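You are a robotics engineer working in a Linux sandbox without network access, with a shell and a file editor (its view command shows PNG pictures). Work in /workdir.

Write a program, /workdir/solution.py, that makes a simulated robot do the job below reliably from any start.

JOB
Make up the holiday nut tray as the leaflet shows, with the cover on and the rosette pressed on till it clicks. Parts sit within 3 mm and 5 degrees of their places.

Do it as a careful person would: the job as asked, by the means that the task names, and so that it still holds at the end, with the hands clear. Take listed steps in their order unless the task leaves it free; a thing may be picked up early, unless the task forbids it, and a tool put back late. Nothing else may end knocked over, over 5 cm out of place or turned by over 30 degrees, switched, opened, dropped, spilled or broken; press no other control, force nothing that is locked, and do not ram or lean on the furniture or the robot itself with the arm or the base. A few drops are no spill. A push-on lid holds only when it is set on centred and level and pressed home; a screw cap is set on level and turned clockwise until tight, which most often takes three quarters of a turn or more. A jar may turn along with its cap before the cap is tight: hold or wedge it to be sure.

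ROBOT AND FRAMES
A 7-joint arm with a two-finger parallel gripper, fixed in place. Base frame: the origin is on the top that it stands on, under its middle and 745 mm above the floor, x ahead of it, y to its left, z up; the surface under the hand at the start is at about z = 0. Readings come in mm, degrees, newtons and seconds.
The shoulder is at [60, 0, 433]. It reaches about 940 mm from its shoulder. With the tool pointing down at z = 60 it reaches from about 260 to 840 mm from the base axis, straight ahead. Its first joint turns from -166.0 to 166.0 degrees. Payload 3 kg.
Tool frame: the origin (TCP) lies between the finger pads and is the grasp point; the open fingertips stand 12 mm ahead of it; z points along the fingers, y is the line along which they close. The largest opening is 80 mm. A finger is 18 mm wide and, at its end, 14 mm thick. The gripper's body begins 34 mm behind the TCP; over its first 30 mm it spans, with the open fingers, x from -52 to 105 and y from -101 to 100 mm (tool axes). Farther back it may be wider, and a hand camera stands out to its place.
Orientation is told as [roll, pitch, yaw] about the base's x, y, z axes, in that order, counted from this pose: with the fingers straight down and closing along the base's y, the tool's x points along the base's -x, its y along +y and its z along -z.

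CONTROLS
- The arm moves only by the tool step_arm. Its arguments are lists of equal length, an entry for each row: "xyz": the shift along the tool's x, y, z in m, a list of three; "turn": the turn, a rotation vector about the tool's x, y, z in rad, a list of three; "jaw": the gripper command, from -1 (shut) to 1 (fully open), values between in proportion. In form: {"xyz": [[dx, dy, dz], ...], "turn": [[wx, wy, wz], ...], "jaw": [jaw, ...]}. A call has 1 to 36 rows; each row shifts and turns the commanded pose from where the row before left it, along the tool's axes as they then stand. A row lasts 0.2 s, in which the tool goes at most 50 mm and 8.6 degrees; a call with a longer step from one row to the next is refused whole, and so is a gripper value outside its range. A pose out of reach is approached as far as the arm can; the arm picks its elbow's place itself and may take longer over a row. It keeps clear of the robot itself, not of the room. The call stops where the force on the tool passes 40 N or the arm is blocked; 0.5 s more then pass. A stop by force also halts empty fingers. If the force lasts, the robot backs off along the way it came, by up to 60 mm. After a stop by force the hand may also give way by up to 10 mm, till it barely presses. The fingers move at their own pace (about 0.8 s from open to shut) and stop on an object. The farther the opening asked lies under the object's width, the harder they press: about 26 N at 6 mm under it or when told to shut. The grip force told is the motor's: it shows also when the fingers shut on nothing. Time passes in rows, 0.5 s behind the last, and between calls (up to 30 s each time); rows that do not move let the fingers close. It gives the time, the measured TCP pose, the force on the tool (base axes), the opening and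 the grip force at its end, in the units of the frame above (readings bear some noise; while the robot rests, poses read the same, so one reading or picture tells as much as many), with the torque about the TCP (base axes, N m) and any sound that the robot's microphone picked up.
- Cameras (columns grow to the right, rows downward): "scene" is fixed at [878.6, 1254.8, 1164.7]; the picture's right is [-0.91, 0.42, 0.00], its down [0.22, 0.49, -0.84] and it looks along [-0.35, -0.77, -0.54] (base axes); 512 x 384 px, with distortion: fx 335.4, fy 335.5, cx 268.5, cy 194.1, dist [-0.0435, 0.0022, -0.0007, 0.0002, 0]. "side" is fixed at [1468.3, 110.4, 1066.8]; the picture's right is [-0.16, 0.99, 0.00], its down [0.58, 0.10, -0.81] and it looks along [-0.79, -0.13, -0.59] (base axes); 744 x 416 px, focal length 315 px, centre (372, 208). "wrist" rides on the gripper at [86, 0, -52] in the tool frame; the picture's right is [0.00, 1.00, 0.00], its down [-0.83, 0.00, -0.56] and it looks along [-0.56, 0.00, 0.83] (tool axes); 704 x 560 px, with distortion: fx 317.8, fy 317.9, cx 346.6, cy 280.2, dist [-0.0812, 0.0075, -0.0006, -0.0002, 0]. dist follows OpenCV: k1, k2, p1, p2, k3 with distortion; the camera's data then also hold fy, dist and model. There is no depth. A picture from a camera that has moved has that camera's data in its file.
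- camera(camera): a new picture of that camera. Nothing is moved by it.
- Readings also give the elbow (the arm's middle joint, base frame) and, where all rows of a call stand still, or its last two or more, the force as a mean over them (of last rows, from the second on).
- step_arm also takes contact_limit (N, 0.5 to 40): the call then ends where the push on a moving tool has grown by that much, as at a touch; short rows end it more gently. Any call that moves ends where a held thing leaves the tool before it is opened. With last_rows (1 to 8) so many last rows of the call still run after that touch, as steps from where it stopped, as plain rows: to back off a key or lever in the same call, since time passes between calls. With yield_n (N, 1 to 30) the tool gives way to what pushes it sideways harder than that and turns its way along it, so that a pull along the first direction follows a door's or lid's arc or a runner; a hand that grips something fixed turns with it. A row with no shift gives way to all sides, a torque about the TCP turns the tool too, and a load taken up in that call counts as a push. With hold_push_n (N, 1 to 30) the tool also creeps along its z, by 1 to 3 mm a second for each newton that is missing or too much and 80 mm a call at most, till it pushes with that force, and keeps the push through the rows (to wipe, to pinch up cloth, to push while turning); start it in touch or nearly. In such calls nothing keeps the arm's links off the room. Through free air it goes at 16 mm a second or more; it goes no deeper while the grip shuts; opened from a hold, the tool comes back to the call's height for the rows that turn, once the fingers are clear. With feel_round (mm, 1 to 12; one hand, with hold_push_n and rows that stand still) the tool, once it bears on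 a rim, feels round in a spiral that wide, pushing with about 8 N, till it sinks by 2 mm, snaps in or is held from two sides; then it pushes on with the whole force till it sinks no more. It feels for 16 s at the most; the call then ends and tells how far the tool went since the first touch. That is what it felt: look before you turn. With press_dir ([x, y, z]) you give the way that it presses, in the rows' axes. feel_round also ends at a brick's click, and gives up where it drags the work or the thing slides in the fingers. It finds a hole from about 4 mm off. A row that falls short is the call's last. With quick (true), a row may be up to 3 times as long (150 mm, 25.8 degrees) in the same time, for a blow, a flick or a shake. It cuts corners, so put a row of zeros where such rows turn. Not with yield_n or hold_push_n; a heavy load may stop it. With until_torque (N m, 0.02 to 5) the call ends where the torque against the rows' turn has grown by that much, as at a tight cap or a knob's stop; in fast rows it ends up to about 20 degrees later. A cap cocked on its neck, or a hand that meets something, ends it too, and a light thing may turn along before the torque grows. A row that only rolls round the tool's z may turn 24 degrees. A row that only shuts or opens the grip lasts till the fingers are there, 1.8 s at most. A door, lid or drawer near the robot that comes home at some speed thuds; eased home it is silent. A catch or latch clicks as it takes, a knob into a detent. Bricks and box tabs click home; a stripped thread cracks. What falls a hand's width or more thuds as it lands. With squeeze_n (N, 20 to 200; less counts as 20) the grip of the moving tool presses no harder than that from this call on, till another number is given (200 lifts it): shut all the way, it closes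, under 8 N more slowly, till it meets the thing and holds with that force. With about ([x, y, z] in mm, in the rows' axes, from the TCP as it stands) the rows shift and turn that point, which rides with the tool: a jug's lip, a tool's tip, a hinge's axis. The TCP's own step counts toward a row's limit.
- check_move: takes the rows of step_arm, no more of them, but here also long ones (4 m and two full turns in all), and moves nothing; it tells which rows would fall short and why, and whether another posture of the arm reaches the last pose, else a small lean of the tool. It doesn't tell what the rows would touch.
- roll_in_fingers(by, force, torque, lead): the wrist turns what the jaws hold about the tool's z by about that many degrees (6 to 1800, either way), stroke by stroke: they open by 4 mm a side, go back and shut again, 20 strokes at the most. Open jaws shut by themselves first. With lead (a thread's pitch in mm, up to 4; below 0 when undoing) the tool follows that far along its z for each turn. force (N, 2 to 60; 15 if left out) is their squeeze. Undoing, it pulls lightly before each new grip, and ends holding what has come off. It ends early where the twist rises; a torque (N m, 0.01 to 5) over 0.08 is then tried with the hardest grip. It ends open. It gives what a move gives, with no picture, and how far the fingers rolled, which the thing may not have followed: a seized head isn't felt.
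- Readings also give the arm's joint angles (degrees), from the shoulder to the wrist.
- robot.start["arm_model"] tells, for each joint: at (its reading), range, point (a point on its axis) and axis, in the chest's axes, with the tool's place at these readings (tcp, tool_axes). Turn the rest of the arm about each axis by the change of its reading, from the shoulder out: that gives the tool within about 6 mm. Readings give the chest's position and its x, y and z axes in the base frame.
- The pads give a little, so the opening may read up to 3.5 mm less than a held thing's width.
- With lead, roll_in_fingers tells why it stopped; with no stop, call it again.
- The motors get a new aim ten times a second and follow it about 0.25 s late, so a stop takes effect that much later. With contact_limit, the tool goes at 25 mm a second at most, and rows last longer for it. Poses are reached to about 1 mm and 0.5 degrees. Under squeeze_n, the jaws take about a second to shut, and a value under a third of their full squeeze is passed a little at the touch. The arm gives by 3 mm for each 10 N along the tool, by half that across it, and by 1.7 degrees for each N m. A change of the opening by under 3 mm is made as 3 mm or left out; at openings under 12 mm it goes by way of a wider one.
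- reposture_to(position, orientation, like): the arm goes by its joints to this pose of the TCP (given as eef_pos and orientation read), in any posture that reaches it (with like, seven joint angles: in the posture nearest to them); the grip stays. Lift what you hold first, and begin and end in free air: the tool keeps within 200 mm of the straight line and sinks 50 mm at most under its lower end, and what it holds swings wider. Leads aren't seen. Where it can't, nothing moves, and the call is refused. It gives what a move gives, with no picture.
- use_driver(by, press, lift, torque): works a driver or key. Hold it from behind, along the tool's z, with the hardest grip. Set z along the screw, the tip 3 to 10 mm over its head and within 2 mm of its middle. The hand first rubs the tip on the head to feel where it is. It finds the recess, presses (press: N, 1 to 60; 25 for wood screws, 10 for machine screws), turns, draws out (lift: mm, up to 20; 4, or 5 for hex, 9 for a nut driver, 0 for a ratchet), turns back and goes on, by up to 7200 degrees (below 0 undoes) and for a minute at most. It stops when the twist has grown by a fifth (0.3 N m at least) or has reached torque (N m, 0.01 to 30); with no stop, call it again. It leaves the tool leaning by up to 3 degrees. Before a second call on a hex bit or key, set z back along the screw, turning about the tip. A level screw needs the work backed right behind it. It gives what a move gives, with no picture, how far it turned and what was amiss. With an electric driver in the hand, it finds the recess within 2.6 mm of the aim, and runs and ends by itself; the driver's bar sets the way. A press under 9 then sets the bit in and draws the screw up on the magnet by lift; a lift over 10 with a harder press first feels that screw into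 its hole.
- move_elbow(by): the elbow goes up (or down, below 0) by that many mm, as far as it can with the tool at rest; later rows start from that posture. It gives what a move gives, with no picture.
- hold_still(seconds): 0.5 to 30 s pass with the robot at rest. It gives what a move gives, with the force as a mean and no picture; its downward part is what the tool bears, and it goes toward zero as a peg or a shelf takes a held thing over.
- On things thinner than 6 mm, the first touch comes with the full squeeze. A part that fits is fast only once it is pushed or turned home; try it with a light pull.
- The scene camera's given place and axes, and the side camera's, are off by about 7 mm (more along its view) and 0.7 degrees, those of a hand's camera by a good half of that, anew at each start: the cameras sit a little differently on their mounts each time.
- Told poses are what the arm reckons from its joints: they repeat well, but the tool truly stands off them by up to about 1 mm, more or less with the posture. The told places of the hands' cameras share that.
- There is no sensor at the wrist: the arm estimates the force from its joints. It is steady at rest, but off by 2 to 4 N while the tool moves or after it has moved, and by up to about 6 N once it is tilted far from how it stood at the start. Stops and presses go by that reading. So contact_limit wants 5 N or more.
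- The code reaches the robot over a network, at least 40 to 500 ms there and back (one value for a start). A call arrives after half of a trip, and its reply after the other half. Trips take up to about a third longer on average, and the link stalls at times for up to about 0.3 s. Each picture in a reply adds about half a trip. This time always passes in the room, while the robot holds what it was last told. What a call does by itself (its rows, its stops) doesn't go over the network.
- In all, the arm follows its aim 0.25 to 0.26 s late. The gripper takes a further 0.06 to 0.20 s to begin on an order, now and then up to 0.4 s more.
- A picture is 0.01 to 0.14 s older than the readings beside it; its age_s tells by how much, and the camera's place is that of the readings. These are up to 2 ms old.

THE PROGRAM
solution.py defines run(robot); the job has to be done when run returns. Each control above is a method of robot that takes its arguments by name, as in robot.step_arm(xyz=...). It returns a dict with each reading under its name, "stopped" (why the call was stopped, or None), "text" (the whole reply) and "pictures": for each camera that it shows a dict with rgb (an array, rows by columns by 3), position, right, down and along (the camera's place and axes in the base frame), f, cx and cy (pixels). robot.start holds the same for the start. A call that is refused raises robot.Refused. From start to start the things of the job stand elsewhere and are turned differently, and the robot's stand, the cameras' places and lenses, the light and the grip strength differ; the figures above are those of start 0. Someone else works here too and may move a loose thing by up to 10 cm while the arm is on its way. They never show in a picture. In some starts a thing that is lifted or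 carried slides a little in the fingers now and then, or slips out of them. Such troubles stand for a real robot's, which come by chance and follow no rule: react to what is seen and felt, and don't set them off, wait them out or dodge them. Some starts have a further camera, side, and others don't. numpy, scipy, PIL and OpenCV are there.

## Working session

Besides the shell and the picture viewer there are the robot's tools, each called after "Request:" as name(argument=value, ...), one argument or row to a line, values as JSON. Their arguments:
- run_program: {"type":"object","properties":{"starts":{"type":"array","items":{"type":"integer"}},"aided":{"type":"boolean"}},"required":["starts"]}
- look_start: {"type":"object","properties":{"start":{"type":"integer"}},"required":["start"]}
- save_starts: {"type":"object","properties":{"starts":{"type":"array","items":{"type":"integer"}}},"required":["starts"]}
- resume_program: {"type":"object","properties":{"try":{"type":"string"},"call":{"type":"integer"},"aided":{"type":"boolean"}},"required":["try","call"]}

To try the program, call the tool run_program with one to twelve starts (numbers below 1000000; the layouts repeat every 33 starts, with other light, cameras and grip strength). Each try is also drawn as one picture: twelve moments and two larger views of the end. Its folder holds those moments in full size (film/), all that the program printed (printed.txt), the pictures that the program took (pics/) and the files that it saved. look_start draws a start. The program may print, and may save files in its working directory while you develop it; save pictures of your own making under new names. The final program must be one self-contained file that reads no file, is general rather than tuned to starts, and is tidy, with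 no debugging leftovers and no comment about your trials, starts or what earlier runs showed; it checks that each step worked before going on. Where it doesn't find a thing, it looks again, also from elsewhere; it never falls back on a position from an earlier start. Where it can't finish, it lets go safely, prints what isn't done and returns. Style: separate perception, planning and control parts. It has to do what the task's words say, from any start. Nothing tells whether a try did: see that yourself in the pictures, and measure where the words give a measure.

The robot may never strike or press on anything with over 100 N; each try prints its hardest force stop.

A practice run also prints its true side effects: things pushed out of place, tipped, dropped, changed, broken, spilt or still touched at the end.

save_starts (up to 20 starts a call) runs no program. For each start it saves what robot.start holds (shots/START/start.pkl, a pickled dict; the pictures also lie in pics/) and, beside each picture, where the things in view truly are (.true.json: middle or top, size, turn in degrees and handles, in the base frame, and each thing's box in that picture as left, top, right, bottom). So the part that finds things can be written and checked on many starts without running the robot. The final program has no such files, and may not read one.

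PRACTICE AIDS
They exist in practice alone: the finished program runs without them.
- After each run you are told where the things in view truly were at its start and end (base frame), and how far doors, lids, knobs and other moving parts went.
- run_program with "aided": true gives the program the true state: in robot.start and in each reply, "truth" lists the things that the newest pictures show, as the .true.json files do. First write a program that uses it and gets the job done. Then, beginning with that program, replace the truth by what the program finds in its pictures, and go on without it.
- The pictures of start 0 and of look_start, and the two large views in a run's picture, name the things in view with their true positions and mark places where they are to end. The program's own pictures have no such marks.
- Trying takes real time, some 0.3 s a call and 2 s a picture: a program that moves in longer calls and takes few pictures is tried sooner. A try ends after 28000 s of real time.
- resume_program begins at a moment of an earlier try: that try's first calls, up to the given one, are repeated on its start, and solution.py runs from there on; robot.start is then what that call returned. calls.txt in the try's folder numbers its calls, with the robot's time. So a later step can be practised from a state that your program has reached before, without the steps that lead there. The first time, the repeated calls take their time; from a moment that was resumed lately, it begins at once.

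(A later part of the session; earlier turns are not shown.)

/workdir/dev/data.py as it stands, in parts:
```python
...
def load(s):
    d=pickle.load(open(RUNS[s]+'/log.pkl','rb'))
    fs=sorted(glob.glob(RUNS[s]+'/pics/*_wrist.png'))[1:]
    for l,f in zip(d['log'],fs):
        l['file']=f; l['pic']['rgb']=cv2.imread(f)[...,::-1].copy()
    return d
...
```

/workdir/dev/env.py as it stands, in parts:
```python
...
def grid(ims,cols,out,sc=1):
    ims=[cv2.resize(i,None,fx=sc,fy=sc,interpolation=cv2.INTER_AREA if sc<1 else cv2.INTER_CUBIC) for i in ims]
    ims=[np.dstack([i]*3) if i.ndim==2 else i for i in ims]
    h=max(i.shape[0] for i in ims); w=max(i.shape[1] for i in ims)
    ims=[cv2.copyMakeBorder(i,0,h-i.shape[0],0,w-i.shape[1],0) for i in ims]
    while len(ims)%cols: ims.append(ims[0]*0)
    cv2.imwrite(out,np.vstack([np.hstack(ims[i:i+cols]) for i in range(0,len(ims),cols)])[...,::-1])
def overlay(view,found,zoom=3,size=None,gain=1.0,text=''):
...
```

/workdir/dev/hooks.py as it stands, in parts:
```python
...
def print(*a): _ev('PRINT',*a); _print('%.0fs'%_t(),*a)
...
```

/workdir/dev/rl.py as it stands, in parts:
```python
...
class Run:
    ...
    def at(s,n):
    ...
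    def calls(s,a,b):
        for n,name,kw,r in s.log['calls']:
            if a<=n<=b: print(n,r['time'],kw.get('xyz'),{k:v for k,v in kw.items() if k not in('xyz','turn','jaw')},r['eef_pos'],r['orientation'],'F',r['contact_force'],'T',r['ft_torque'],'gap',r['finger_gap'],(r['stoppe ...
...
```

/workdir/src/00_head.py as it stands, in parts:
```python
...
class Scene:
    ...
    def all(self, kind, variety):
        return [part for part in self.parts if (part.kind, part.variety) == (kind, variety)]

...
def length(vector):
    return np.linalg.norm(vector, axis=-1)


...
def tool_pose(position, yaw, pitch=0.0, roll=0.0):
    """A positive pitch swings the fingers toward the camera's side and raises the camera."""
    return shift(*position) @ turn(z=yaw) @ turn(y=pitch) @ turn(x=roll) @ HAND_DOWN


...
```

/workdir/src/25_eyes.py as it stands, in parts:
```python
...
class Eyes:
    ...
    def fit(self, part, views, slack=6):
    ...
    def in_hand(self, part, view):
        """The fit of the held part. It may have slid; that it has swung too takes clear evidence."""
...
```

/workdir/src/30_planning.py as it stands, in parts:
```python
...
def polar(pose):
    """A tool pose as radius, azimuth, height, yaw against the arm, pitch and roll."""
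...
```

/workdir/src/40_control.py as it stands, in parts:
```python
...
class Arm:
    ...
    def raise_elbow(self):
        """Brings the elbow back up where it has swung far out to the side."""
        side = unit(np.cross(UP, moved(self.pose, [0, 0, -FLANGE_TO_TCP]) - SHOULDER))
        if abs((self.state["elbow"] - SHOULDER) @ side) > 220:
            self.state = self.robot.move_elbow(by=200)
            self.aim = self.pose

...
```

```bash
cd /workdir; ./sum 019_start35 190 | head -14; W=200 ./ev 019_start35 335 395; ./sum 019_start40 190 | head -50
```

```text
== 019_start35 layout 2  711.4 #
    54.7 #43 stock False 14 15 mount [80.1,-2.6,-45.3] leaflet [465,32,-0,420]
    107.3 #75 stock False 24 15 mount [80.1,-2.6,-45.3] leaflet [467,12,-0,420]
    176.3 #106 stock False 34 15 mount [80.1,-2.6,-45.3] leaflet [467,17,-0,420]
    268.7 #139 SITS long divider True q0.61 [0.61] shown0.82 [-0,0,0.4,-0,0,-0] err[-1.3,0.3,0.7] tilt 0.1/0 dyaw 0.1
    285.2 #151 hand long divider q0.83 [0.98,0.83,0.67] slid [0.5,0.3,-1.9,0.8,-0,-0] doubt [0.1,0.1,1.3,0.3,0.1,0] err[-1.1,-0.4,-3.8] tilt 0.9/0 dyaw -0.1 gap 2.4
    319.9 #173 hand short divider q0.75 [0.8,0.79,0.67] slid [1.4,1.1,-2.5,0.9,-0,0.1] doubt [0.1,0.1,1.5,0.3,0.1,0] err[-0.8,1,-3.6] tilt 0.7/0 dyaw 0.1 gap 2.4
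 335.8 #183 fit tray q0.98 [0.98] shown0.89 moved [-0.5,0.4,-0.2,0,0,0] err[0.2,0.9,-0.1] tilt 0.0/0 dyaw 0.2
 335.8 #183 SITS short divider True q0.95 [0.95] shown0.71 [0,0,-0.1,0,0,0] err[0.5,0.7,-0.1] tilt 0.0/0 dyaw 0.2
 335.8 #184 plan short divider cost29 [378,-41,30,41,0,0] -> [232,-17,36,119,0,0] 16
 338.8 #187 fit short divider q0.86 [0.98,0.94,0.66] shown0.71 moved [0.6,-0.1,0.1,0.3,-0.2,-0.1] err[0.2,0.6,-0.3] tilt 0.3/0 dyaw 0.0
 338.8 #188 plan short divider cost30 [378,-41,30,41,0,0] -> [232,-17,36,119,0,0] 16
 352.6 #195 hand short divider q0.76 [0.84,0.79,0.67] slid [0.7,0.8,-0.2,0.2,0,0.2] doubt [0.1,0.1,0.7,0.4,0.1,0] err[-0.8,0.4,-0.3] tilt 0.3/0 dyaw 0.4 gap 2.4
 352.6 #195 fit tray q0.91 [0.91] shown0.66 moved [0.3,-0.4,0.7,0,0,0] err[-0.1,1.2,0.7] tilt 0.0/0 dyaw 0.2
 359.9 #200 stop row 8: contact [281,-68.5,35.7] F [1.2,-1.2,0.4] gap 2.4
 365.2 #203 check short (row 10: joint 6,7 at its end (1 is at the shoulder); short by 8.0 mm and 6.0 degree
 365.2 #204 check short (row 10: joint 6,7 at its end (1 is at the shoulder); short by 6.0 mm and 8.0 degree
 365.2 #205 check short (row 9: joint 6,7 at its end (1 is at the shoulder); short by 3.0 mm and 1.0 degr
 365.2 #206 check short (row 9: joint 5,6 at its end (1 is at the shoulder); short by 15.0 mm and 7.0 deg
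 365.2 #207 check short (row 9: joint 5,6 at its end (1 is at the shoulder); short by 8.0 mm and 6.0 degr
 365.2 #208 check short (row 8: joint 6,7 at its end (1 is at the shoulder); short by 11.0 mm and 2.0 
 365.2 #209 check short (row 9: joint 5,6 at its end (1 is at the shoulder); short by 18.0 mm and
 365.2 #210 check short (row 9: joint 5,6 at its end (1 is at the shoulder); short by 6.0 mm and 
 365.2 #211 check short (row 8: joint 5,6,7 at its end (1 is at the shoulder); short by 12.0 
 365.2 #211 PRINT The short divider does not sit right.
 365.2 #212 plan short divider cost37 [231,-17,37,119,0,0] -> [231,-17,37,119,0,0] 24
 368.4 #215 fit short divider q0.96 [0.98,0.94,0] shown0.58 moved [-0.5,0.6,-0.1,0.2,-0.1,0.2] err[0.1,-0.1,0.5] tilt 0.3/0 dyaw 0.4
 368.4 #216 plan short divider cost36 [231,-17,37,120,0,0] -> [231,-17,37,119,0,0] 24
 378.7 #223 hand short divider q0.70 [0.62,0.8,0.67] slid [0.7,0.6,0,0.2,0,0] doubt [0.1,0.1,0.4,0.4,0.1,0] err[-1.1,0.9,0.4] tilt 0.2/1 dyaw 0.0 gap 2.4
 378.7 #223 fit tray q0.91 [0.91] shown0.65 moved [0.1,-0.1,-0.3,0,0,0] err[-0.3,1.3,0.3] tilt 0.0/0 dyaw 0.2
 387.6 #230 stop row 8: contact [281.1,-68.2,36.5] F [-0.1,0.3,3.7] gap 2.4
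 392.9 #233 check short (row 10: joint 6,7 at its end (1 is at the shoulder); short by 8.0 mm and 5.0 degree
 392.9 #234 check short (row 10: joint 6,7 at its end (1 is at the shoulder); short by 6.0 mm and 7.0 degree
 392.9 #235 check short (row 10: joint 6,7 at its end (1 is at the shoulder); short by 12.0 mm and 2.0 degre
 392.9 #236 check short (row 9: joint 5,6 at its end (1 is at the shoulder); short by 15.0 mm and 7.0 deg
 392.9 #237 check short (row 9: joint 5,6 at its end (1 is at the shoulder); short by 8.0 mm and 6.0 degr
 392.9 #238 check short (row 8: joint 6,7 at its end (1 is at the shoulder); short by 10.0 mm and 2.0 
 392.9 #239 check short (row 9: joint 5,6 at its end (1 is at the shoulder); short by 18.0 mm and
 392.9 #240 check short (row 9: joint 5,6 at its end (1 is at the shoulder); short by 5.0 mm and 
 392.9 #241 check short (row 8: joint 5,6,7 at its end (1 is at the shoulder); short by 12.0 
 392.9 #241 PRINT The short divider does not sit right.
 392.9 #242 plan short divider cost37 [231,-17,36,119,0,0] -> [231,-17,36,119,0,0] 24
== 019_start40 layout 7  705.1 #
    123.8 #78 SITS long divider False q0.66 [0.66] shown0.94 [0.2,-0,-1.2,0,-1.1,0] err[0.1,-1.3,-1] tilt 1.1/0 dyaw 0.0
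    167.6 #110 fit rosette q0.00 [0] shown0.00 moved [0,-0,0.3,0.2,0.2,0] err[-0.6,-0.1,0] tilt 0.0/0
    200.6 #132 fit rosette q0.00 [0] shown0.00 moved [0,-0,0.3,0.2,0.2,0] err[-0.6,-0.1,0] tilt 0.0/0
    266.2 #171 SITS red cup False q0.61 [0.64,0.58] shown1.00 [-2.2,-0.2,0.1,-0.2,-0.4,0] err[-0.4,0.4,0.1] tilt 0.5/0
    269.4 #174 SITS red cup False q0.65 [0.71,0.58] shown1.00 [-2.2,-0.1,0,-0.3,-0.4,0] err[-0.1,0.1,0.1] tilt 0.5/0
    275.5 #178 fit red cup q0.87 [0.79,0.95] shown0.87 moved [1.7,-11,-0.5,-16.6,-3.8,0.2] err[0.2,-5.5,-1.2] tilt 17.4/0
    282.4 #182 fit red cup q0.67 [0.56,0.78] shown0.69 moved [0.9,-1.6,4.5,4.7,1.7,0] err[1.3,-7.3,4] tilt 12.4/0
    296.3 #190 hand red cup q0.76 [0.78,0.75] slid [18.4,-0.2,-9.5,-0,-19.4,-0] doubt [0.8,0.3,1.1,1,7.6,0] err[1.8,3.9,-9.3] tilt 19.3/12 gap 40.0
    298.9 #193 hand red cup q0.67 [0.78,0.57] slid [-0.9,-0.2,-1.4,-0,0,0] doubt [0.2,0.4,0.7,1,0.2,0] err[0.9,0.1,-10.7] tilt 0.4/7 gap 40.0
    298.9 #193 fit tray q0.94 [0.94] shown0.56 moved [-0.3,-1.3,-0.2,0,0,0] err[-0.9,-2.7,0.2] tilt 0.0/0 dyaw 0.1
    312.7 #203 SITS red cup False q0.44 [0.45,0.42] shown1.00 [-1.3,-3.8,-0,-0.1,-0.2,0] err[1.1,-0.9,-0.1] tilt 0.2/0
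    315.8 #206 SITS red cup False q0.42 [0.4,0.43] shown1.00 [-1.3,-3.2,-0.1,0.4,0,-0] err[0.6,0,-0.3] tilt 0.4/0
    320.3 #210 fit red cup q0.94 [0.93,0.95] shown1.00 moved [-3.7,2,-14.2,-0,-0,0.2] err[-1.2,-1.4,-14] tilt 0.0/0
    348.3 #226 recognise red cup True 3 [271.3,-8.3,42.2] err[-1.7,0.7,9.2] tilt 177.8/0
    352.7 #228 ASIDE tilt178->98 red cup cost261 [211,-2,52,82,56,0] -> [275,22,36,158,-24,0] 72
    366.6 #232 fit red cup q0.81 [0.81,0] shown0.33 moved [-2.1,2,-0.4,14.7,4.9,-0] err[-1.2,-2.1,10.2] tilt 166.1/0
    366.6 #233 ASIDE tilt166->87 red cup cost253 [212,-3,53,-93,56,0] -> [275,22,33,158,-24,0] 72
    377.4 #236 fit red cup q0.65 [0.65,0] shown0.38 moved [0,-2.4,-0.8,-2.3,0.6,0] err[-1.3,-3.5,11.4] tilt 167.9/0
    377.4 #237 ASIDE tilt168->89 red cup cost250 [212,-3,54,-93,56,0] -> [275,22,34,158,-24,0] 72
    423.5 #259 recognise red cup False 3 [305.5,101.2,35.4] err[9.5,-2.8,5.4] tilt 88.8/81
    440.0 #266 recognise red cup False 5 [305.5,101.2,35.4] err[9.5,-2.8,5.4] tilt 88.8/81
    474.2 #297 recognise red cup True 8 [295.3,105.6,29.2] err[-0.7,1.6,-0.8] tilt 83.4/81
    474.2 #298 ASIDE tilt83->28 red cup cost82 [258,24,29,152,-24,0] -> [275,22,34,68,32,-0] 72
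    486.6 #301 fit red cup q0.78 [0.76,0.8] shown1.00 moved [3.9,-3.2,-11.9,-2.1,1.8,0] err[-12,-0.5,-6.8] tilt 85.0/81
    486.6 #302 ASIDE tilt85->29 red cup cost92 [247,25,33,159,-24,0] -> [275,22,40,68,32,-0] 72
    532.2 #324 recognise red cup True 3 [320.2,71.7,28.4] err[0.2,-4.3,3.4] tilt 156.5/22
    532.2 #325 ASIDE tilt156->85 red cup cost195 [270,15,28,49,48,0] -> [275,22,31,158,-24,0] 72
    543.2 #328 fit red cup q0.56 [0.56,0] shown0.50 moved [1.5,1.2,2.9,0.8,3.8,-0] err[-1.3,-5.1,-0.4] tilt 160.2/22
    543.2 #329 ASIDE tilt160->88 red cup cost208 [268,15,25,49,48,0] -> [275,22,32,158,-24,0] 72
    588.7 #352 recognise red cup True 3 [304.8,54.2,17.7] err[-2.2,-3.8,-4.3] tilt 81.7/81
    588.7 #353 ASIDE tilt82->81 red cup cost191 [251,12,28,76,24,0] -> [275,22,39,98,-8,0] 72
    598.1 #356 fit red cup q0.56 [0.68,0.44] shown0.88 moved [-1.5,1,0.9,-0,0.8,-0] err[-1.6,-2.8,-3] tilt 82.5/81
    598.1 #357 ASIDE tilt83->82 red cup cost186 [252,13,22,75,0,0] -> [275,22,33,98,-8,0] 72
    603.1 #360 fit red cup q0.94 [0.94,0] shown0.27 moved [0.2,0.1,-1.4,-0.9,1.8,0] err[-2.9,-2.5,-3.9] tilt 84.3/81
    603.1 #361 ASIDE tilt84->82 red cup cost190 [250,13,28,75,24,0] -> [275,22,40,98,-8,0] 72
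    608.7 #364 fit red cup q0.70 [0.7,0] shown0.46 moved [-0.3,0.3,0.2,-1,0.6,0] err[-2.7,-1.9,-3.8] tilt 84.9/81
    608.7 #365 ASIDE tilt85->82 red cup cost191 [251,13,28,75,24,0] -> [275,22,40,98,-8,0] 72
    644.9 #410 recognise red cup True 2 [331.2,55.6,20.5] err[0.2,-2.4,-1.5] tilt 155.3/81
    644.9 #411 ASIDE tilt155->115 red cup cost252 [277,12,23,76,-8,0] -> [275,22,39,68,32,-0] 72
    656.8 #415 ASIDE tilt155->115 red cup cost256 [277,12,23,84,-8,0] -> [275,22,40,68,32,-0] 72
    662.2 #418 fit red cup q0.62 [0.62,0] shown0.29 moved [1.1,-6.1,0.2,-7.5,-6.7,-0] err[-3.6,-1.9,-1.8] tilt 145.6/81
    662.2 #420 ASIDE tilt146->106 red cup cost243 [273,12,23,84,-8,0] -> [275,22,38,68,32,-0] 72
    692.4 #434 stop stopped in row 8: the arm was blocked (arm near the robot's body) heard None [327.4,124,162] F [1.4,1.3,1.4] gap 72.4
    694.6 #434 PRINT Step 5: the arm was stopped: stopped in row 8: the arm was blocked (arm near the robot's body); the commanded pose is now the measured one.
    695.5 #437 stop stopped in row 4: the arm was blocked (arm near the robot's body) heard None [330.6,123.5,169.5] F [2.5,0.4,-0.5] gap 72.4
    697.3 #437 PRINT Step 5: the arm was stopped: stopped in row 4: the arm was blocked (arm near the robot's body); the commanded pose is now the measured one.
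    698.1 #440 stop stopped in row 2: the arm was blocked (arm near the robot's body) heard None [330.4,123.6,170] F [1.5,2,0.7] gap 72.4
    699.3 #440 PRINT Step 5: the arm was stopped: stopped in row 2: the arm was blocked (arm near the robot's body); the commanded pose is now the measured one.
    700.2 #443 stop stopped in row 2: the arm was blocked (arm near the robot's body) heard None [330.2,123.6,170.4] F [1.9,1.3,-0.1] gap 72.4
```

```bash
cd /workdir/dev && cat > /tmp/v.py <<'E'
from rl import *
R=Run('019_start40'); ims=[]
for n in (171,178,182,190,203,210,213,216):
    if n not in R.v: n=min(m for m in R.v if m>=n)
    v,sc,e=R.at(n); p=min(sc.all('cup','red'),key=lambda p:length(p.middle-[270,-8,40]))
    f=e.in_hand(p,v) if sc.held else e.fit(p,[v])
    ims.append(overlay(v,f.found,350,size=200 if not sc.held else 400,text='%d q%.2f'%(n,f.quality)))
grid(ims,4,'/workdir/pics/m.png')
print(R.log['cast'])
R.calls(160,202)
E
rm -f ../pics/m.png; python3 -c "exec(open('/tmp/v.py').read())" | cut -c1-190; W=200 ../ev 019_start40 238 322 check
```

```text
[ 0.02  0.   -0.06]
160 251.4 7 {} [260.4, 286.8, 100.9] [0.1, 20.3, 60.2] F [1.5, 1.0, 0.1] T [-0.08, 0.18, 0.16] gap 40.1  
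162 255.3 14 {} [273.6, -5.6, 101.4] [-0.4, 20.0, -2.0] F [0.4, 0.2, -0.5] T [0.06, 0.14, 0.04] gap 40.1  
164 257.3 3 {'contact_limit': 8} [271.0, -5.5, 82.2] [-0.4, 20.0, -1.9] F [0.8, -1.2, -0.8] T [-0.12, 0.18, 0.27] gap 40.1  
165 259.9 10 {'contact_limit': 7} [271.0, -6.1, 59.3] [-0.4, 20.0, -1.9] F [1.4, -0.6, -0.1] T [0.02, 0.37, 0.12] gap 40.1  
166 261.9 7 {'contact_limit': 7} [270.7, -6.1, 53.3] [-0.4, 19.9, -1.9] F [1.6, -1.2, 0.1] T [0.03, 0.29, 0.19] gap 40.1 stopped in row 7: the force on the tool changed by as much a 
167 263.0 1 {} [270.5, -6.1, 52.9] [-0.4, 20.0, -1.9] F [1.4, -1.1, 0.5] T [0.01, 0.31, 0.18] gap 56.2  
168 264.8 6 {} [288.1, -6.1, 100.1] [-0.4, 20.0, -1.9] F [0.7, -0.8, 0.4] T [-0.07, 0.1, 0.09] gap 56.2  
170 266.2 3 {} [316.5, -8.4, 103.8] [0.3, 20.2, -1.7] F [0.4, -1.8, 0.3] T [0.18, 0.31, 0.13] gap 56.2  
173 269.4 10 {} [301.2, 23.9, 103.9] [0.3, 19.9, 48.2] F [1.6, -0.4, 0.1] T [0.11, 0.2, 0.14] gap 56.2  
177 275.5 9 {} [311.8, -0.0, 128.8] [0.1, 27.7, 8.2] F [0.6, 0.8, -0.4] T [-0.13, 0.34, 0.16] gap 72.2  
181 282.4 16 {} [260.6, 61.7, 103.2] [-2.1, 52.1, 96.7] F [1.9, 1.5, 2.6] T [0.18, 0.09, -0.13] gap 72.2  
184 287.3 5 {} [270.4, 9.6, 74.9] [-0.5, 47.6, 97.9] F [1.6, 1.3, 3.2] T [0.25, 0.09, -0.05] gap 72.2  
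185 290.3 12 {'contact_limit': 7} [273.4, -9.2, 56.9] [-0.6, 47.7, 97.9] F [0.7, 1.5, 1.5] T [0.32, 0.29, 0.03] gap 72.2  
186 292.1 1 {} [273.5, -9.1, 57.1] [-0.8, 47.5, 97.8] F [0.3, 1.3, 1.9] T [0.25, 0.3, 0.08] gap 40.0  
187 294.0 6 {} [273.1, -8.9, 105.5] [-0.7, 47.4, 97.8] F [1.9, 2.8, 1.4] T [0.09, -0.02, -0.11] gap 40.0  
189 296.3 7 {} [275.1, -6.2, 102.3] [0.0, 35.1, 68.2] F [1.6, 1.0, 0.9] T [-0.07, 0.3, 0.1] gap 40.0  
192 298.9 6 {} [274.7, -7.0, 115.5] [0.7, 54.2, 68.3] F [1.7, 0.3, 1.0] T [0.26, 0.14, -0.04] gap 40.0  
194 300.9 3 {'contact_limit': 8} [275.0, -7.1, 95.7] [0.6, 54.2, 68.3] F [1.6, 0.3, 1.7] T [0.23, 0.4, -0.18] gap 40.0  
195 301.7 1 {} [274.2, -8.1, 96.8] [-0.2, 54.2, 68.1] F [1.9, -0.2, 1.9] T [0.41, 0.36, -0.15] gap 40.0  
196 302.6 1 {} [275.0, -7.1, 96.6] [-0.1, 54.7, 68.2] F [1.5, -0.9, 2.0] T [0.38, 0.2, -0.15] gap 40.0  
197 305.3 10 {'contact_limit': 7} [274.7, -7.3, 73.4] [-0.1, 54.7, 68.1] F [0.4, 1.1, 1.3] T [0.23, -0.03, 0.25] gap 40.0  
198 307.3 7 {'contact_limit': 7} [274.5, -7.4, 64.1] [-0.2, 54.7, 68.2] F [1.1, -0.6, 1.8] T [0.15, 0.34, 0.12] gap 40.0  
199 308.4 1 {} [274.5, -7.4, 64.1] [-0.1, 54.7, 68.2] F [1.1, -0.7, 2.1] T [0.17, 0.32, 0.12] gap 56.0  
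200 310.2 6 {} [290.1, 30.0, 93.0] [-0.1, 54.7, 68.2] F [0.7, 0.8, 1.6] T [0.28, 0.1, 0.18] gap 56.0  
202 312.7 8 {} [298.1, 27.3, 104.7] [0.0, 20.2, 58.5] F [1.4, -1.1, 1.5] T [0.27, 0.3, 0.0] gap 56.0  
 239.9 #155 fit red cup q0.94 [0.95,0.92] shown0.92 moved [1.8,-0.5,-0.7,-0.4,-1.4,-0.1] err[-0.2,-1.8,0] tilt 0.0/0
 239.9 #156 plan red cup cost33 [351,55,47,5,20,0] -> [215,-1,53,0,20,0] 72
 247.5 #159 stop None heard crack [260.3,286.6,47] F [2,0.8,1.2] gap 40.1
 255.3 #163 hand red cup q0.63 [0.69,0.57] slid [3.5,0.4,-1.2,0.2,0,0] doubt [0.5,0.4,0.6,0.8,0.2,0] err[0.1,-0.5,-2.1] tilt 0.2/1 gap 40.1
 255.3 #163 fit tray q0.91 [0.91] shown0.47 moved [-0.1,0,0.4,0,0,0] err[-1.1,-0.6,0] tilt 0.0/0 dyaw 0.1
 259.9 #166 stop row 7: contact [270.7,-6.1,53.3] F [1.6,-1.2,0.1] gap 40.1
 266.2 #171 fit tray q0.89 [0.89] shown0.68 moved [0.1,-0.1,0,0,0,0] err[-1,-0.6,0] tilt 0.0/0 dyaw 0.1
 266.2 #171 SITS red cup False q0.61 [0.64,0.58] shown1.00 [-2.2,-0.2,0.1,-0.2,-0.4,0] err[-0.4,0.4,0.1] tilt 0.5/0
 269.4 #174 fit tray q0.85 [0.85] shown0.60 moved [0.3,-0.4,0,0,0,0] err[-0.6,-1,0] tilt 0.0/0 dyaw 0.1
 269.4 #174 SITS red cup False q0.65 [0.71,0.58] shown1.00 [-2.2,-0.1,0,-0.3,-0.4,0] err[-0.1,0.1,0.1] tilt 0.5/0
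 269.4 #174 PRINT The red cup does not sit right.
 269.4 #175 plan red cup cost53 [213,-2,54,9,28,0] -> [215,-2,54,50,28,0] 72
 275.5 #178 fit red cup q0.87 [0.79,0.95] shown0.87 moved [1.7,-11,-0.5,-16.6,-3.8,0.2] err[0.2,-5.5,-1.2] tilt 17.4/0
 275.5 #179 plan red cup cost67 [212,-1,52,98,52,-2] -> [215,-2,54,60,35,0] 72
 282.4 #182 fit red cup q0.67 [0.56,0.78] shown0.69 moved [0.9,-1.6,4.5,4.7,1.7,0] err[1.3,-7.3,4] tilt 12.4/0
 282.4 #183 plan red cup cost47 [214,-2,58,100,47,-1] -> [215,-2,54,60,35,0] 72
 296.3 #190 hand red cup q0.76 [0.78,0.75] slid [18.4,-0.2,-9.5,0,-19.4,0] doubt [0.8,0.3,1.1,1,7.6,0] err[1.8,3.9,-9.3] tilt 19.3/12 gap 40.0
 296.3 #190 fit tray q0.85 [0.85] shown0.64 moved [0,-0.4,0.4,0,0,0] err[-0.6,-1.5,0.4] tilt 0.0/0 dyaw 0.1
 298.9 #193 hand red cup q0.67 [0.78,0.57] slid [-0.9,-0.2,-1.4,0,0,0] doubt [0.2,0.4,0.7,1,0.2,0] err[0.9,0.1,-10.7] tilt 0.4/7 gap 40.0
 298.9 #193 fit tray q0.94 [0.94] shown0.56 moved [-0.3,-1.3,-0.2,0,0,0] err[-0.9,-2.7,0.2] tilt 0.0/0 dyaw 0.1
 312.7 #203 fit tray q0.93 [0.93] shown0.63 moved [0.5,1.5,-0.2,0,0,0] err[-0.4,-1.2,0] tilt 0.0/0 dyaw 0.1
 312.7 #203 SITS red cup False q0.44 [0.45,0.42] shown1.00 [-1.3,-3.8,0,-0.1,-0.2,0] err[1.1,-0.9,-0.1] tilt 0.2/0
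 315.8 #206 fit tray q0.89 [0.89] shown0.73 moved [-0.6,0.5,-0.2,0,0,0] err[-0.9,-0.8,-0.2] tilt 0.0/0 dyaw 0.1
 315.8 #206 SITS red cup False q0.42 [0.4,0.43] shown1.00 [-1.3,-3.2,-0.1,0.4,0,0] err[0.6,0,-0.3] tilt 0.4/0
 315.8 #206 PRINT The red cup does not sit right.
 315.8 #207 plan red cup cost51 [215,-2,54,30,28,0] -> [215,-2,54,50,28,0] 72
 320.3 #210 fit red cup q0.94 [0.93,0.95] shown1.00 moved [-3.7,2,-14.2,0,0,0.2] err[-1.2,-1.4,-14] tilt 0.0/0
```

View /workdir/pics/m.png

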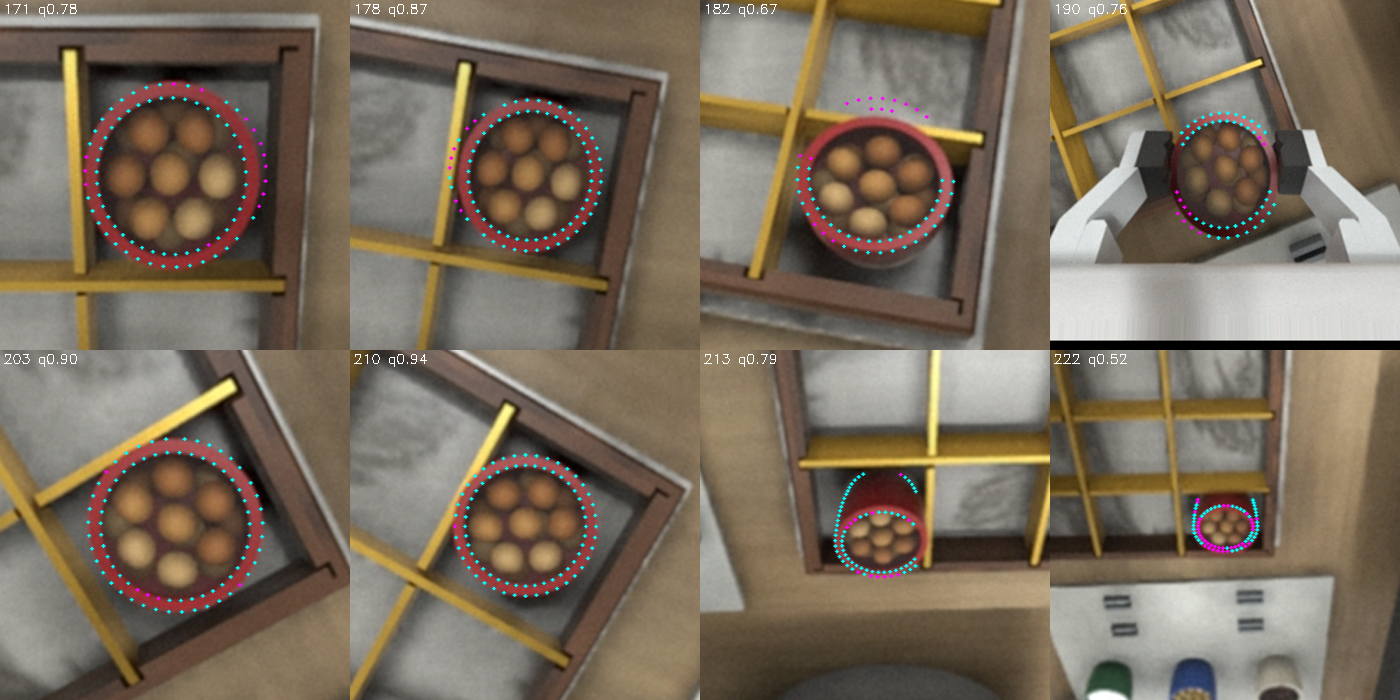

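```bash
cd /workdir/dev && cat > /tmp/v.py <<'E'
import pickle,glob
for d in sorted(glob.glob('/workdir/runs/01[029]_*')):
    try: L=pickle.load(open(d+'/log.pkl','rb'))
    except Exception: continue
    out=[];prev=80
    for n,name,kw,r in L['calls']:
        if kw.get('xyz')==1 and r['finger_gap']<prev-5: out.append('%.1f/%.0f%s'%(r['finger_gap'],r['finger_force'],r.get('heard') or ''))
        prev=r['finger_gap']
    print(d[-11:],' '.join(out[:17]))
E
python3 /tmp/v.py; cd ..; ./sum 019_start47 190;  ./sum 019_start52 190 | head -40; ./sum 019_start37 190; ./sum 019_start50 190
```

```text
/010_start6 2.3/28 3.0/28 3.0/28 3.0/28 3.0/28 3.0/28 3.0/28 3.0/28
/012_start0 2.4/26 2.4/26 2.4/26 2.4/26 0.0/20 44.3/26 44.3/26 44.0/25 44.0/26 44.3/25 44.0/26 44.3/26 44.0/26 44.3/26 44.3/26 17.6/26 40.0/26
012_start14 2.4/32
/012_start2 2.5/32 2.5/32 2.5/32 2.5/32 43.3/31
012_start24 2.5/32 2.5/32 2.3/32 2.4/32 44.0/32 44.1/31 44.2/32 43.8/32 44.0/32 43.9/32 43.9/31 44.0/32 43.9/32 44.0/31 17.3/32
019_start35 2.4/29 2.4/30 2.4/29 2.4/29 2.4/29 2.4/29 2.4/29 2.4/29 2.4/29 2.4/29 2.4/29 2.4/29 2.4/29 2.4/29 2.4/29 2.4/29 2.4/29
019_start37 2.3/26 2.3/27 2.3/27 2.3/26 44.5/26 44.5/27 44.5/27 44.1/27 44.1/26 44.1/27 44.1/27 44.5/27 44.1/26 17.6/27 40.2/27
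019_start40 2.2/42 2.3/43 2.3/42 2.3/43 40.1/38crack 40.0/39 39.1/42 37.4/43 41.9/41 38.9/43 37.4/43
019_start47 2.3/27 2.7/27 2.7/27 2.3/28 44.1/26 44.1/26 44.1/26 43.3/24 43.3/26 43.3/26 44.1/26 44.1/27 43.7/27 44.1/27 43.3/26 17.5/27 39.9/27
019_start50 2.2/32 2.6/32 2.2/32 2.2/32 42.9/30 0.0/25 44.0/31 43.3/30 42.2/29 42.9/30 43.7/32 43.7/31 42.5/30 42.5/29 17.4/33 39.2/32 40.3/31
019_start52 2.2/31 2.2/31 2.4/31 2.2/31 2.4/32 2.4/31 44.0/30 44.0/30 44.0/31 0.0/24 44.0/30 44.0/31 43.8/30 44.0/29 44.0/30 44.0/32 17.6/31
== 019_start47 layout 14  773.5 #
    120.3 #66 hand long divider q0.74 [0.81,0,0.67] slid [1.2,0,3.9,-0,-5.6,0.1] doubt [0.4,0.1,1.6,0.5,1.7,0.1] err[-1.9,-0.5,4.3] tilt 5.6/1 dyaw -0.4 gap 2.3
    156.0 #92 hand long divider q0.84 [0.95,0.67,0.89] slid [-1.2,0.1,-8.5,0.2,10.1,0.1] doubt [0.1,0.2,0.7,0.4,0.4,0.1] err[1.1,0.9,-6.4] tilt 9.7/1 dyaw -0.3 gap 2.3
    295.0 #175 stop stopped in row 7: the held thing left the tool heard None [441.2,-3.1,98.7] F [0.3,-0.1,0.2] gap 19.0
    311.2 #185 recognise blue cup True 3 [450.5,-0.9,27.5] err[-0.5,0.1,0.5] tilt 0.4/0
    358.1 #212 fit red cup q0.00 [0,0] shown0.00 moved [-0,-0,0.1,0.1,-0.4,-0] err[-0.4,0.3,0] tilt 0.0/0
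    377.2 #221 hand green cup q0.82 [0.81,0.83] slid [0.6,-0.5,-1.2,0.2,-0,0] doubt [0.4,0.2,0.2,0.4,0.2,0] err[-0.9,-3.1,-1] tilt 0.2/0 gap 43.3
    505.8 #297 SITS white cup False q0.95 [0.94,0.95] shown1.00 [-2.2,1.5,0.2,-0.1,-0,0] err[0.2,-0.1,0.7] tilt 0.1/0
    510.6 #301 SITS white cup False q0.95 [0.94,0.95] shown1.00 [-2.3,1.8,0.4,-0.1,0.3,-0] err[-0.2,0.7,0.2] tilt 0.3/0
    699.8 #437 recognise cover True 3 [11.6,-435.5,41.6] err[0.6,0.5,-0.4] tilt 0.0/0 dyaw 0.0
== 019_start52 layout 19  952.5 #
    116.0 #72 stop stopped in row 8: the force on the tool passed its limit at 40 N (the readings are from af heard None [297.1,-207.5,36.6] F [-1.8,0.1,0.9] gap 2.2
    124.2 #77 SITS long divider False q0.93 [0.93] shown0.83 [-0,0,2.8,-0,0.2,-0] err[0.1,0.6,2.8] tilt 0.2/0 dyaw -0.0
    128.7 #81 fit long divider q0.90 [0.98,0,0.82] shown0.66 moved [0.2,1,0.3,0.1,0.1,-0] err[0.6,-0.2,3.1] tilt 0.3/0 dyaw -0.1
    138.3 #89 hand long divider q0.80 [0.82,0.9,0.67] slid [0.6,-0.6,-0,-0.1,-0,0.1] doubt [0.1,0.1,1.7,0.3,0.1,0.1] err[0.3,-0.3,3.3] tilt 0.3/0 dyaw 0.0 gap 2.2
    216.1 #145 SITS short divider False q0.96 [0.96] shown0.76 [-0.1,0,1.7,-0,0.6,-0] err[0.9,-0,1.5] tilt 0.6/0 dyaw -0.0
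    221.6 #148 SITS short divider False q0.96 [0.96] shown0.73 [0.1,0,-3.1,-0,-0.6,-0] err[0.4,-0.3,-3.2] tilt 0.6/0 dyaw -0.1
    234.9 #160 hand short divider q0.81 [0.84,0.93,0.67] slid [0.4,-0.4,-0,-0,0,0.1] doubt [0.1,0.1,1.6,0.3,0.1,0] err[0.4,-1.4,-2.8] tilt 0.1/1 dyaw -0.0 gap 2.4
    326.3 #216 fit red cup q0.00 [0,0] shown0.00 moved [0,-0,-1,-0.4,-0.4,0] err[0.5,0.9,0] tilt 0.0/0
    415.3 #281 fit white cup q0.06 [0.12,0] shown1.00 moved [8.4,-3.2,4.2,1.3,-1.2,0.1] err[-74.8,-33.2,6] tilt 0.0/0
    415.3 #281 recognise white cup True 1 [441.8,72.3,28.4] err[-0.2,-1.7,1.4] tilt 0.9/0
    467.8 #446 recognise purple cup True 1 [634.5,60.1,26.5] err[0.5,0.1,-0.5] tilt 1.2/0
    491.6 #587 recognise purple cup True 1 [634.2,60,26.6] err[0.2,0,-0.4] tilt 1.2/0
    515.4 #728 recognise purple cup True 1 [634.6,59.9,26.6] err[0.6,-0.1,-0.4] tilt 0.9/0
    538.7 #869 recognise purple cup True 1 [634.5,60.2,26.4] err[0.5,0.2,-0.6] tilt 0.7/0
    564.0 #1010 recognise purple cup True 1 [634.6,60.1,26.5] err[0.6,0.1,-0.5] tilt 1.0/0
    590.4 #1151 recognise purple cup True 1 [634.5,60.1,26.6] err[0.5,0.1,-0.4] tilt 1.2/0
    612.0 #1292 recognise purple cup True 1 [634.5,60,26.7] err[0.5,-0,-0.3] tilt 1.2/0
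    619.6 #1342 ASIDE tilt1->1 purple cup cost20 [578,6,27,170,16,0] -> [438,-11,27,101,16,0] 72
    684.9 #1526 recognise white cup True 1 [570.4,25.8,28.3] err[1.4,-0.2,1.3] tilt 2.9/0
    720.7 #1605 recognise white cup True 3 [568,25.7,27] err[-1,-0.3,0] tilt 3.3/0
    885.3 #1714 ASIDE tilt30->6 rosette cost72 [243,-104,24,72,24,0] -> [498,17,30,-17,48,0] 66
    890.4 #1718 ASIDE tilt29->5 rosette cost57 [243,-104,24,72,24,0] -> [498,17,27,-17,48,0] 66
== 019_start37 layout 4  633.7 #
    81.4 #48 fit red cup q0.00 [0,0] shown0.00 moved [0,0,0,0,0,0] err[0.3,-1,-0.5] tilt 15.6/15
    346.9 #199 fit white cup q0.88 [0.81,0.95] shown1.00 moved [-0.4,-0.8,2.7,-0.3,-0.9,0] err[0.3,-2.2,2.8] tilt 2.1/0
    416.3 #239 fit white cup q0.63 [0.64,0.62] shown1.00 moved [0.2,-4.4,0,-5.7,-0.8,-0] err[0.5,-3.5,0.5] tilt 5.9/0
    433.3 #247 hand white cup q0.89 [0.88,0.9] slid [4.7,0.4,0.8,0.3,-5.5,-0] doubt [0.4,0.3,0.3,0.6,0.3,0] err[0.4,-0.2,1.1] tilt 5.3/6 gap 44.1
== 019_start50 layout 17  668.2 #
    112.4 #71 fit white cup q0.00 [0,0] shown0.00 moved [0,0,0,0,0,0] err[-0.2,-1.2,0] tilt 22.4/22
    161.2 #101 hand short divider q0.48 [0.78,0,0.67] slid [-0.5,-0.1,-0,0,-0,-0] doubt [0.1,0.1,1.1,0.5,0.1,0] err[0.7,0.2,-0] tilt 0.1/0 dyaw 0.2 gap 2.2
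    198.6 #124 hand short divider q0.59 [0.8,0.31,0.67] slid [-1.4,-0.1,0.3,0,-0,-0.1] doubt [0.1,0.1,0.4,0.5,0.1,0] err[0.4,0.5,0.5] tilt 0.1/0 dyaw 0.0 gap 2.2
    281.4 #168 fit blue cup q0.00 [0,0] shown0.94 moved [-0,0,0.1,-0,-0,0] err[-18.3,50.9,0] tilt 0.0/0
    281.4 #168 recognise blue cup False 1 [613.7,228.9,26.9] err[-18.3,50.9,-0.1] tilt 0.0/0
    316.0 #188 fit blue cup q0.02 [0.04,0] shown0.86 moved [4,-1.2,0.1,-0,-0,0] err[-14.2,49.7,-0] tilt 0.0/0
    316.0 #188 recognise blue cup True 1 [631.9,177.5,26.9] err[-0.1,-0.5,-0.1] tilt 0.3/0
    352.5 #210 fit white cup q0.96 [0.97,0.95] shown1.00 moved [1.5,-1.3,2,-0.2,-1.8,0] err[0.2,-1.7,2.5] tilt 23.7/22
    367.9 #218 hand white cup q0.60 [0.7,0.5] slid [2.2,0.1,-9.2,0,0,0] doubt [0.4,0.3,0.3,0.7,0.2,0] err[0.4,0.9,-1.4] tilt 0.2/2 gap 42.2
    470.2 #280 hand green cup q0.81 [0.78,0.83] slid [1.2,-0.4,-5.3,-0.2,-0,-0] doubt [0.3,0.3,0.3,0.6,0.2,0] err[-0.2,0.3,-1.1] tilt 0.3/0 gap 43.7
    539.2 #322 hand red cup q0.59 [0.59,0.58] slid [-0.9,-0,-0.6,0.2,0.1,0] doubt [0.4,0.4,0.3,0.7,0.2,0] err[-0.2,-0.4,-0.2] tilt 0.3/0 gap 42.5
    581.9 #350 hand cover q0.55 [0.2,0.69,0.77] slid [0.3,-0.9,1.4,-0.9,-0,-0.1] doubt [0.2,0.1,0.1,0.1,0.1,0] err[0.6,0.5,1.4] tilt 0.6/0 dyaw 0.2 gap 17.4
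    586.9 #353 stop stopped in row 5: the force on the tool passed its limit at 40 N (the readings are from af heard None [439.6,50.8,74.3] F [-2.6,0,-0.1] gap 17.4
    593.4 #359 ASIDE tilt28->15 rosette cost141 [187,3,21,165,0,0] -> [568,16,27,134,-16,0] 66
    601.8 #363 ASIDE tilt27->14 rosette cost126 [187,2,22,166,0,0] -> [568,16,26,134,-16,0] 66
```

```bash
cd /workdir/dev && cat > /tmp/v.py <<'E'
from rl import *
import pickle
def J(run,a,b,k=1):
    R=Run(run); print(run)
    for n,name,kw,r in [c for c in R.log['calls'] if a<=c[0]<=b][::k]:
        ja=[v for kk,v in r.items() if 'joint' in kk][0]
        ro,p,y=r['orientation']; print(' ',n,name[:9],np.round(polar(tool_pose(r['eef_pos'],y,p,ro))),np.round(ja),np.round(r['elbow']))
J('019_start35',190,203,2)
J('019_start52',290,470,3)
J('019_start40',420,445,2)
st=pickle.load(open('/workdir/shots/0/start.pkl','rb')); print(st['arm_model'])
E
python3 -c "exec(open('/tmp/v.py').read())"; W=150 ../ev 019_start52 440 468 | awk 'NR<8 || NR%12==0'; W=150 ../ev 019_start47 670 705 | awk 'NR<8 || NR%12==0'
```

```text
019_start35
  190 step_arm [378. -41.  29.  42.  -0.  -0.] [ -28.   47.  -23.  128. -110.  -18.   66.] [ 294. -164.  592.]
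  192 step_arm [378. -41.  84.  42.  -0.  -0.] [ -16.   42.  -35.  131. -116.  -26.   75.] [ 299. -120.  620.]
  196 step_arm [232. -17.  73. 120.   3.  -0.] [ -31.   28.    2.  154. -143.    6.   12.] [ 252. -111.  672.]
  198 step_arm [231. -17.  56. 119.   4.  -0.] [ -33.   32.    5.  153. -145.    9.   14.] [ 263. -123.  658.]
  200 step_arm [231. -17.  36. 120.  -0.  -0.] [ -40.   38.    8.  149. -146.    8.   10.] [ 267. -156.  632.]
  202 step_arm [231. -17.  86. 120.  -0.  -0.] [ -34.   27.    2.  154. -141.    1.    7.] [ 242. -117.  677.]
019_start52
  290 step_arm [390.  11.  71. 119.  -0.   0.] [  22.   43.  -18.  121. -144.  -22.   24.] [322.  80. 612.]
  293 step_arm [390.  11.  98. 119.  -0.   0.] [  26.   39.  -22.  123. -144.  -24.   25.] [307.  85. 629.]
  298 step_arm [293. -30.  79. 146.   0.   0.] [ -29.   32.   -9.  141. -146.   -8.   -7.] [ 261. -127.  657.]
  301 step_arm [295. -30.  51. 146.  -0.  -0.] [ -36.   37.   -4.  140. -141.   -4.  -14.] [ 264. -155.  636.]
  305 step_arm [288. -28. 121. 144.  -2.   0.] [ -17.   26.  -21.  144. -141.  -16.  -10.] [251. -89. 682.]
019_start40
  421 step_arm [273.  10.  72.  86.  -8.  -0.] [-152.  -40.  146.  160.  -67.  -32.  -32.] [306.  80. 633.]
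  423 step_arm [274.  12.  23.  84.  -8.  -0.] [-159.  -48.  158.  158.  -49.  -33.  -46.] [337.  74. 590.]
  426 step_arm [275.  22.  93.  68.  32.   0.] [-116.  -24.  151.  159.  -39.   23.  -16.] [184. 158. 691.]
  429 step_arm [275.  21.  36.  69.  32.   0.] [-117.  -39.  153.  154.  -37.   14.  -14.] [210. 210. 634.]
  431 step_arm [286.  26.  79.  64.  32.   0.] [-113.  -28.  152.  156.  -31.   22.  -19.] [179. 183. 676.]
  434 step_arm [295.  25. 162. 101.  22.   0.] [-101.   -5.  126.  167.  -70.   19.  -31.] [139.  61. 744.]
  437 step_arm [297.  25. 170. 109.  20.   0.] [-108.   -2.  130.  167.  -77.   18.  -36.] [139.  39. 747.]
  440 step_arm [297.  25. 170. 110.  20.   0.] [-108.   -1.  129.  167.  -77.   18.  -37.] [139.  38. 748.]
  443 step_arm [297.  25. 170. 111.  20.   0.] [-107.   -1.  128.  167.  -77.   18.  -39.] [139.  36. 748.]
{'at': [14.69, 2.93, 0.07, 138.74, -0.09, 38.31, 14.85], 'range': [[-164.0, 164.0], [-99.0, 99.0], [-164.0, 164.0], [6.0, 174.0], [-164.0, 164.0], [-33.0, 179.0], [-209.0, 119.0]], 'point': [[60.0, 0.0, 0.0], [60.0, 0.0, 0.0], [75.6, 4.1, 315.6], [155.3, 25.1, 311.4], [448.2, 102.2, 61.4], [448.2, 102.2, 61.4], [533.3, 124.7, -45.6]], 'axis': [[0.0, 0.0, 1.0], [-0.2536, 0.9673, 0.0], [0.0494, 0.0129, 0.9987], [-0.2547, 0.967, 0.0001], [0.5998, 0.158, -0.7844], [-0.2559, 0.9667, -0.0009], [0.0007, -0.0008, -1.0]], 'slides': [False, False, False, False, False, False, False], 'tcp': [533.4, 124.6, -145.6], 'tool_axes': [[-1.0, 0.0004, -0.0007], [0.0004, 1.0, -0.0008], [0.0007, -0.0008, -1.0]]}
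 443.3 #301 stop row 7: contact [315.4,-146.7,50.9] F [-0.6,-1.5,1.2] gap 44.0
 449.4 #306 fit tray q0.95 [0.95] shown0.60 moved [0.1,-0.3,0,0,0,-0.2] err[-0.3,0.7,0.4] tilt 0.0/0 dyaw -0.2
 449.4 #306 SITS white cup True q0.95 [0.94,0.95] shown1.00 [-0.9,-0.2,0.2,0.1,0.1,0] err[0.8,0.4,0.7] tilt 0.1/0
 449.4 #307 check short (row 6: joint 5,6 at its
 449.4 #308 check short (row 6: joint 5,6 at
 449.4 #309 check short (row 8: joint 5,6 at its end (1 is at the shou
 449.4 #310 check short (row 6: joint 5,6 at
 449.4 #315 check short (r
 449.4 #327 check short (row 8: joint 5,6 at its end (1 is at the shou
 449.4 #339 check short (row 8: joint 5,6 at its end (1 is at 
 449.4 #351 check short (row 8: joint 5
 467.8 #366 check short (row 5: joint 5,6 at its end (1 is at the shoulder); short by 4.0
 467.8 #378 check short (row 7: joint 6 at its end (1 is at the shoulder); short by 5.0 mm a
 467.8 #390 check short (row 3: joint 5,6 at its end (1 is at the shoulder); short by 8
 467.8 #402 check short (row 5: joint 5,6 at its end (1 is at the shoulder); short by
 467.8 #414 check short (row 5: joint 5,6 at its end 
 467.8 #426 check short (row 5: joint 5,6 at its end 
 467.8 #438 check short (row 5: joint 5,6 at its 
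 679.9 #403 fit tray q0.98 [0.99,0.96] shown1.00 moved [-0.4,-0.6,-1.4,0,0,0] err[-0.5,0.3,-0.5] tilt 0.0/0 dyaw -0.5
 679.9 #403 SITS red cup True q0.94 [0.91,0.98] shown2.00 [1,0,0.9,0.3,0,0] err[-0.6,0.4,0.4] tilt 0.3/0
 679.9 #403 SITS blue cup True q0.95 [0.94,0.95] shown2.00 [-1.3,-0.2,1.1,0.7,0.5,0] err[0.3,1.1,0.5] tilt 0.8/0
 679.9 #403 SITS green cup True q0.91 [0.92,0.89] shown1.90 [-1.6,-0.2,0.8,1,0.6,0] err[0.1,1.3,0.3] tilt 1.2/0
 679.9 #403 SITS white cup True q0.96 [0.95,0.98] shown2.00 [1.2,1.4,0.9,-0.1,-0.6,0] err[-0.8,0.7,0.4] tilt 0.7/0
 679.9 #403 SITS purple cup True q0.70 [0.9,0.5] shown1.91 [1.1,-0.8,0.6,0.2,-0.2,0] err[0.2,0.3,0.1] tilt 0.3/0
 679.9 #403 SITS white cup True q0.93 [0.89,0.98] shown1.90 [-0.6,0.2,1.1,-0.7,-0.3,0] err[0,0.4,0.6] tilt 0.8/0
 679.9 #405 check short (row 9: joint 1,2 at its end (1 is at the shoulder); 
 679.9 #417 check short (row 9: joint 1,2 at its end (1 is at the shoulder); 
 699.8 #437 recognise cover True 3 [11.6,-435.5,41.6] err[0.6,0.5,-0.4] tilt 0.0/0 dyaw 0.0
```

```bash
cd /workdir/dev && cat > /tmp/v.py <<'E'
from rl import *
import matplotlib; matplotlib.use('Agg'); import matplotlib.pyplot as plt
runs=['019_start35','019_start47','019_start52','019_start40','019_start37','019_start50']
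fig,ax=plt.subplots(6,1,figsize=(13,10))
for a,run in zip(ax,runs):
    R=Run(run); C=R.log['calls']; t=[c[3]['time'] for c in C]; J=np.array([[v for kk,v in c[3].items() if 'joint' in kk][0] for c in C])
    for j,c in((1,'k'),(2,'b'),(4,'r'),(5,'g')): a.plot(t,J[:,j],c,lw=1,label='j%d'%(j+1))
    a.set_ylabel(run[4:]); a.grid()
    for c in C:
        if c[1]=='move_elbow': a.axvline(c[3]['time'],color='m')
ax[0].legend(ncol=4); plt.tight_layout(); plt.savefig('/workdir/pics/m.png',dpi=90)
print(C[0][3].keys())
E
rm -f ../pics/m.png; python3 -c "exec(open('/tmp/v.py').read())"
```

```text
Traceback (most recent call last):
  File "<string>", line 1, in <module>
    exec(open('/tmp/v.py').read())
    ~~~~^^^^^^^^^^^^^^^^^^^^^^^^^^
  File "<string>", line 2, in <module>
ModuleNotFoundError: No module named 'matplotlib'
```

View /workdir/pics/m.png

```text
The path /workdir/pics/m.png does not exist. Please provide a valid path.
```

```bash
cd /workdir/dev && cat > jplot.py <<'E'
from rl import *
ims=[]
for run in sys.argv[1:]:
    R=Run(run); C=R.log['calls']; t=np.array([c[3]['time'] for c in C]); J=np.array([[v for kk,v in c[3].items() if 'joint' in kk][0] for c in C])
    im=np.full((150,1200,3),255,np.uint8); X=lambda t:(t*1.2).astype(int); Y=lambda a:(75-a*0.42).astype(int)
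    for a in(-90,0,90): cv2.line(im,(0,int(75-a*.42)),(1200,int(75-a*.42)),(200,200,200))
    for j,c in((1,(0,0,0)),(2,(0,0,255)),(4,(255,0,0)),(5,(0,160,0))): cv2.polylines(im,[np.c_[X(t),Y(J[:,j])].astype(np.int32)],False,c,1,cv2.LINE_AA)
    for c in C:
        if c[1] in('move_elbow','reposture_to'): cv2.line(im,(int(c[3]['time']*1.2),0),(int(c[3]['time']*1.2),20),(255,0,255))
    cv2.putText(im,run,(1080,14),0,0.45,(0,0,0)); cv2.line(im,(0,149),(1200,149),(0,0,0)); ims.append(im)
grid(ims,1,'/workdir/pics/m.png'); print(C[0][3].keys())
E
rm -f ../pics/m.png; python3 jplot.py 019_start35 019_start47 019_start52 019_start40 019_start37 019_start50
```

```text
dict_keys(['stopped', 'time', 'eef_pos', 'orientation', 'contact_force', 'ft_torque', 'finger_gap', 'finger_force', 'joint angles', 'elbow', "joints allow a turn about the tool's z of", 'chest position', 'chest axes'])
```

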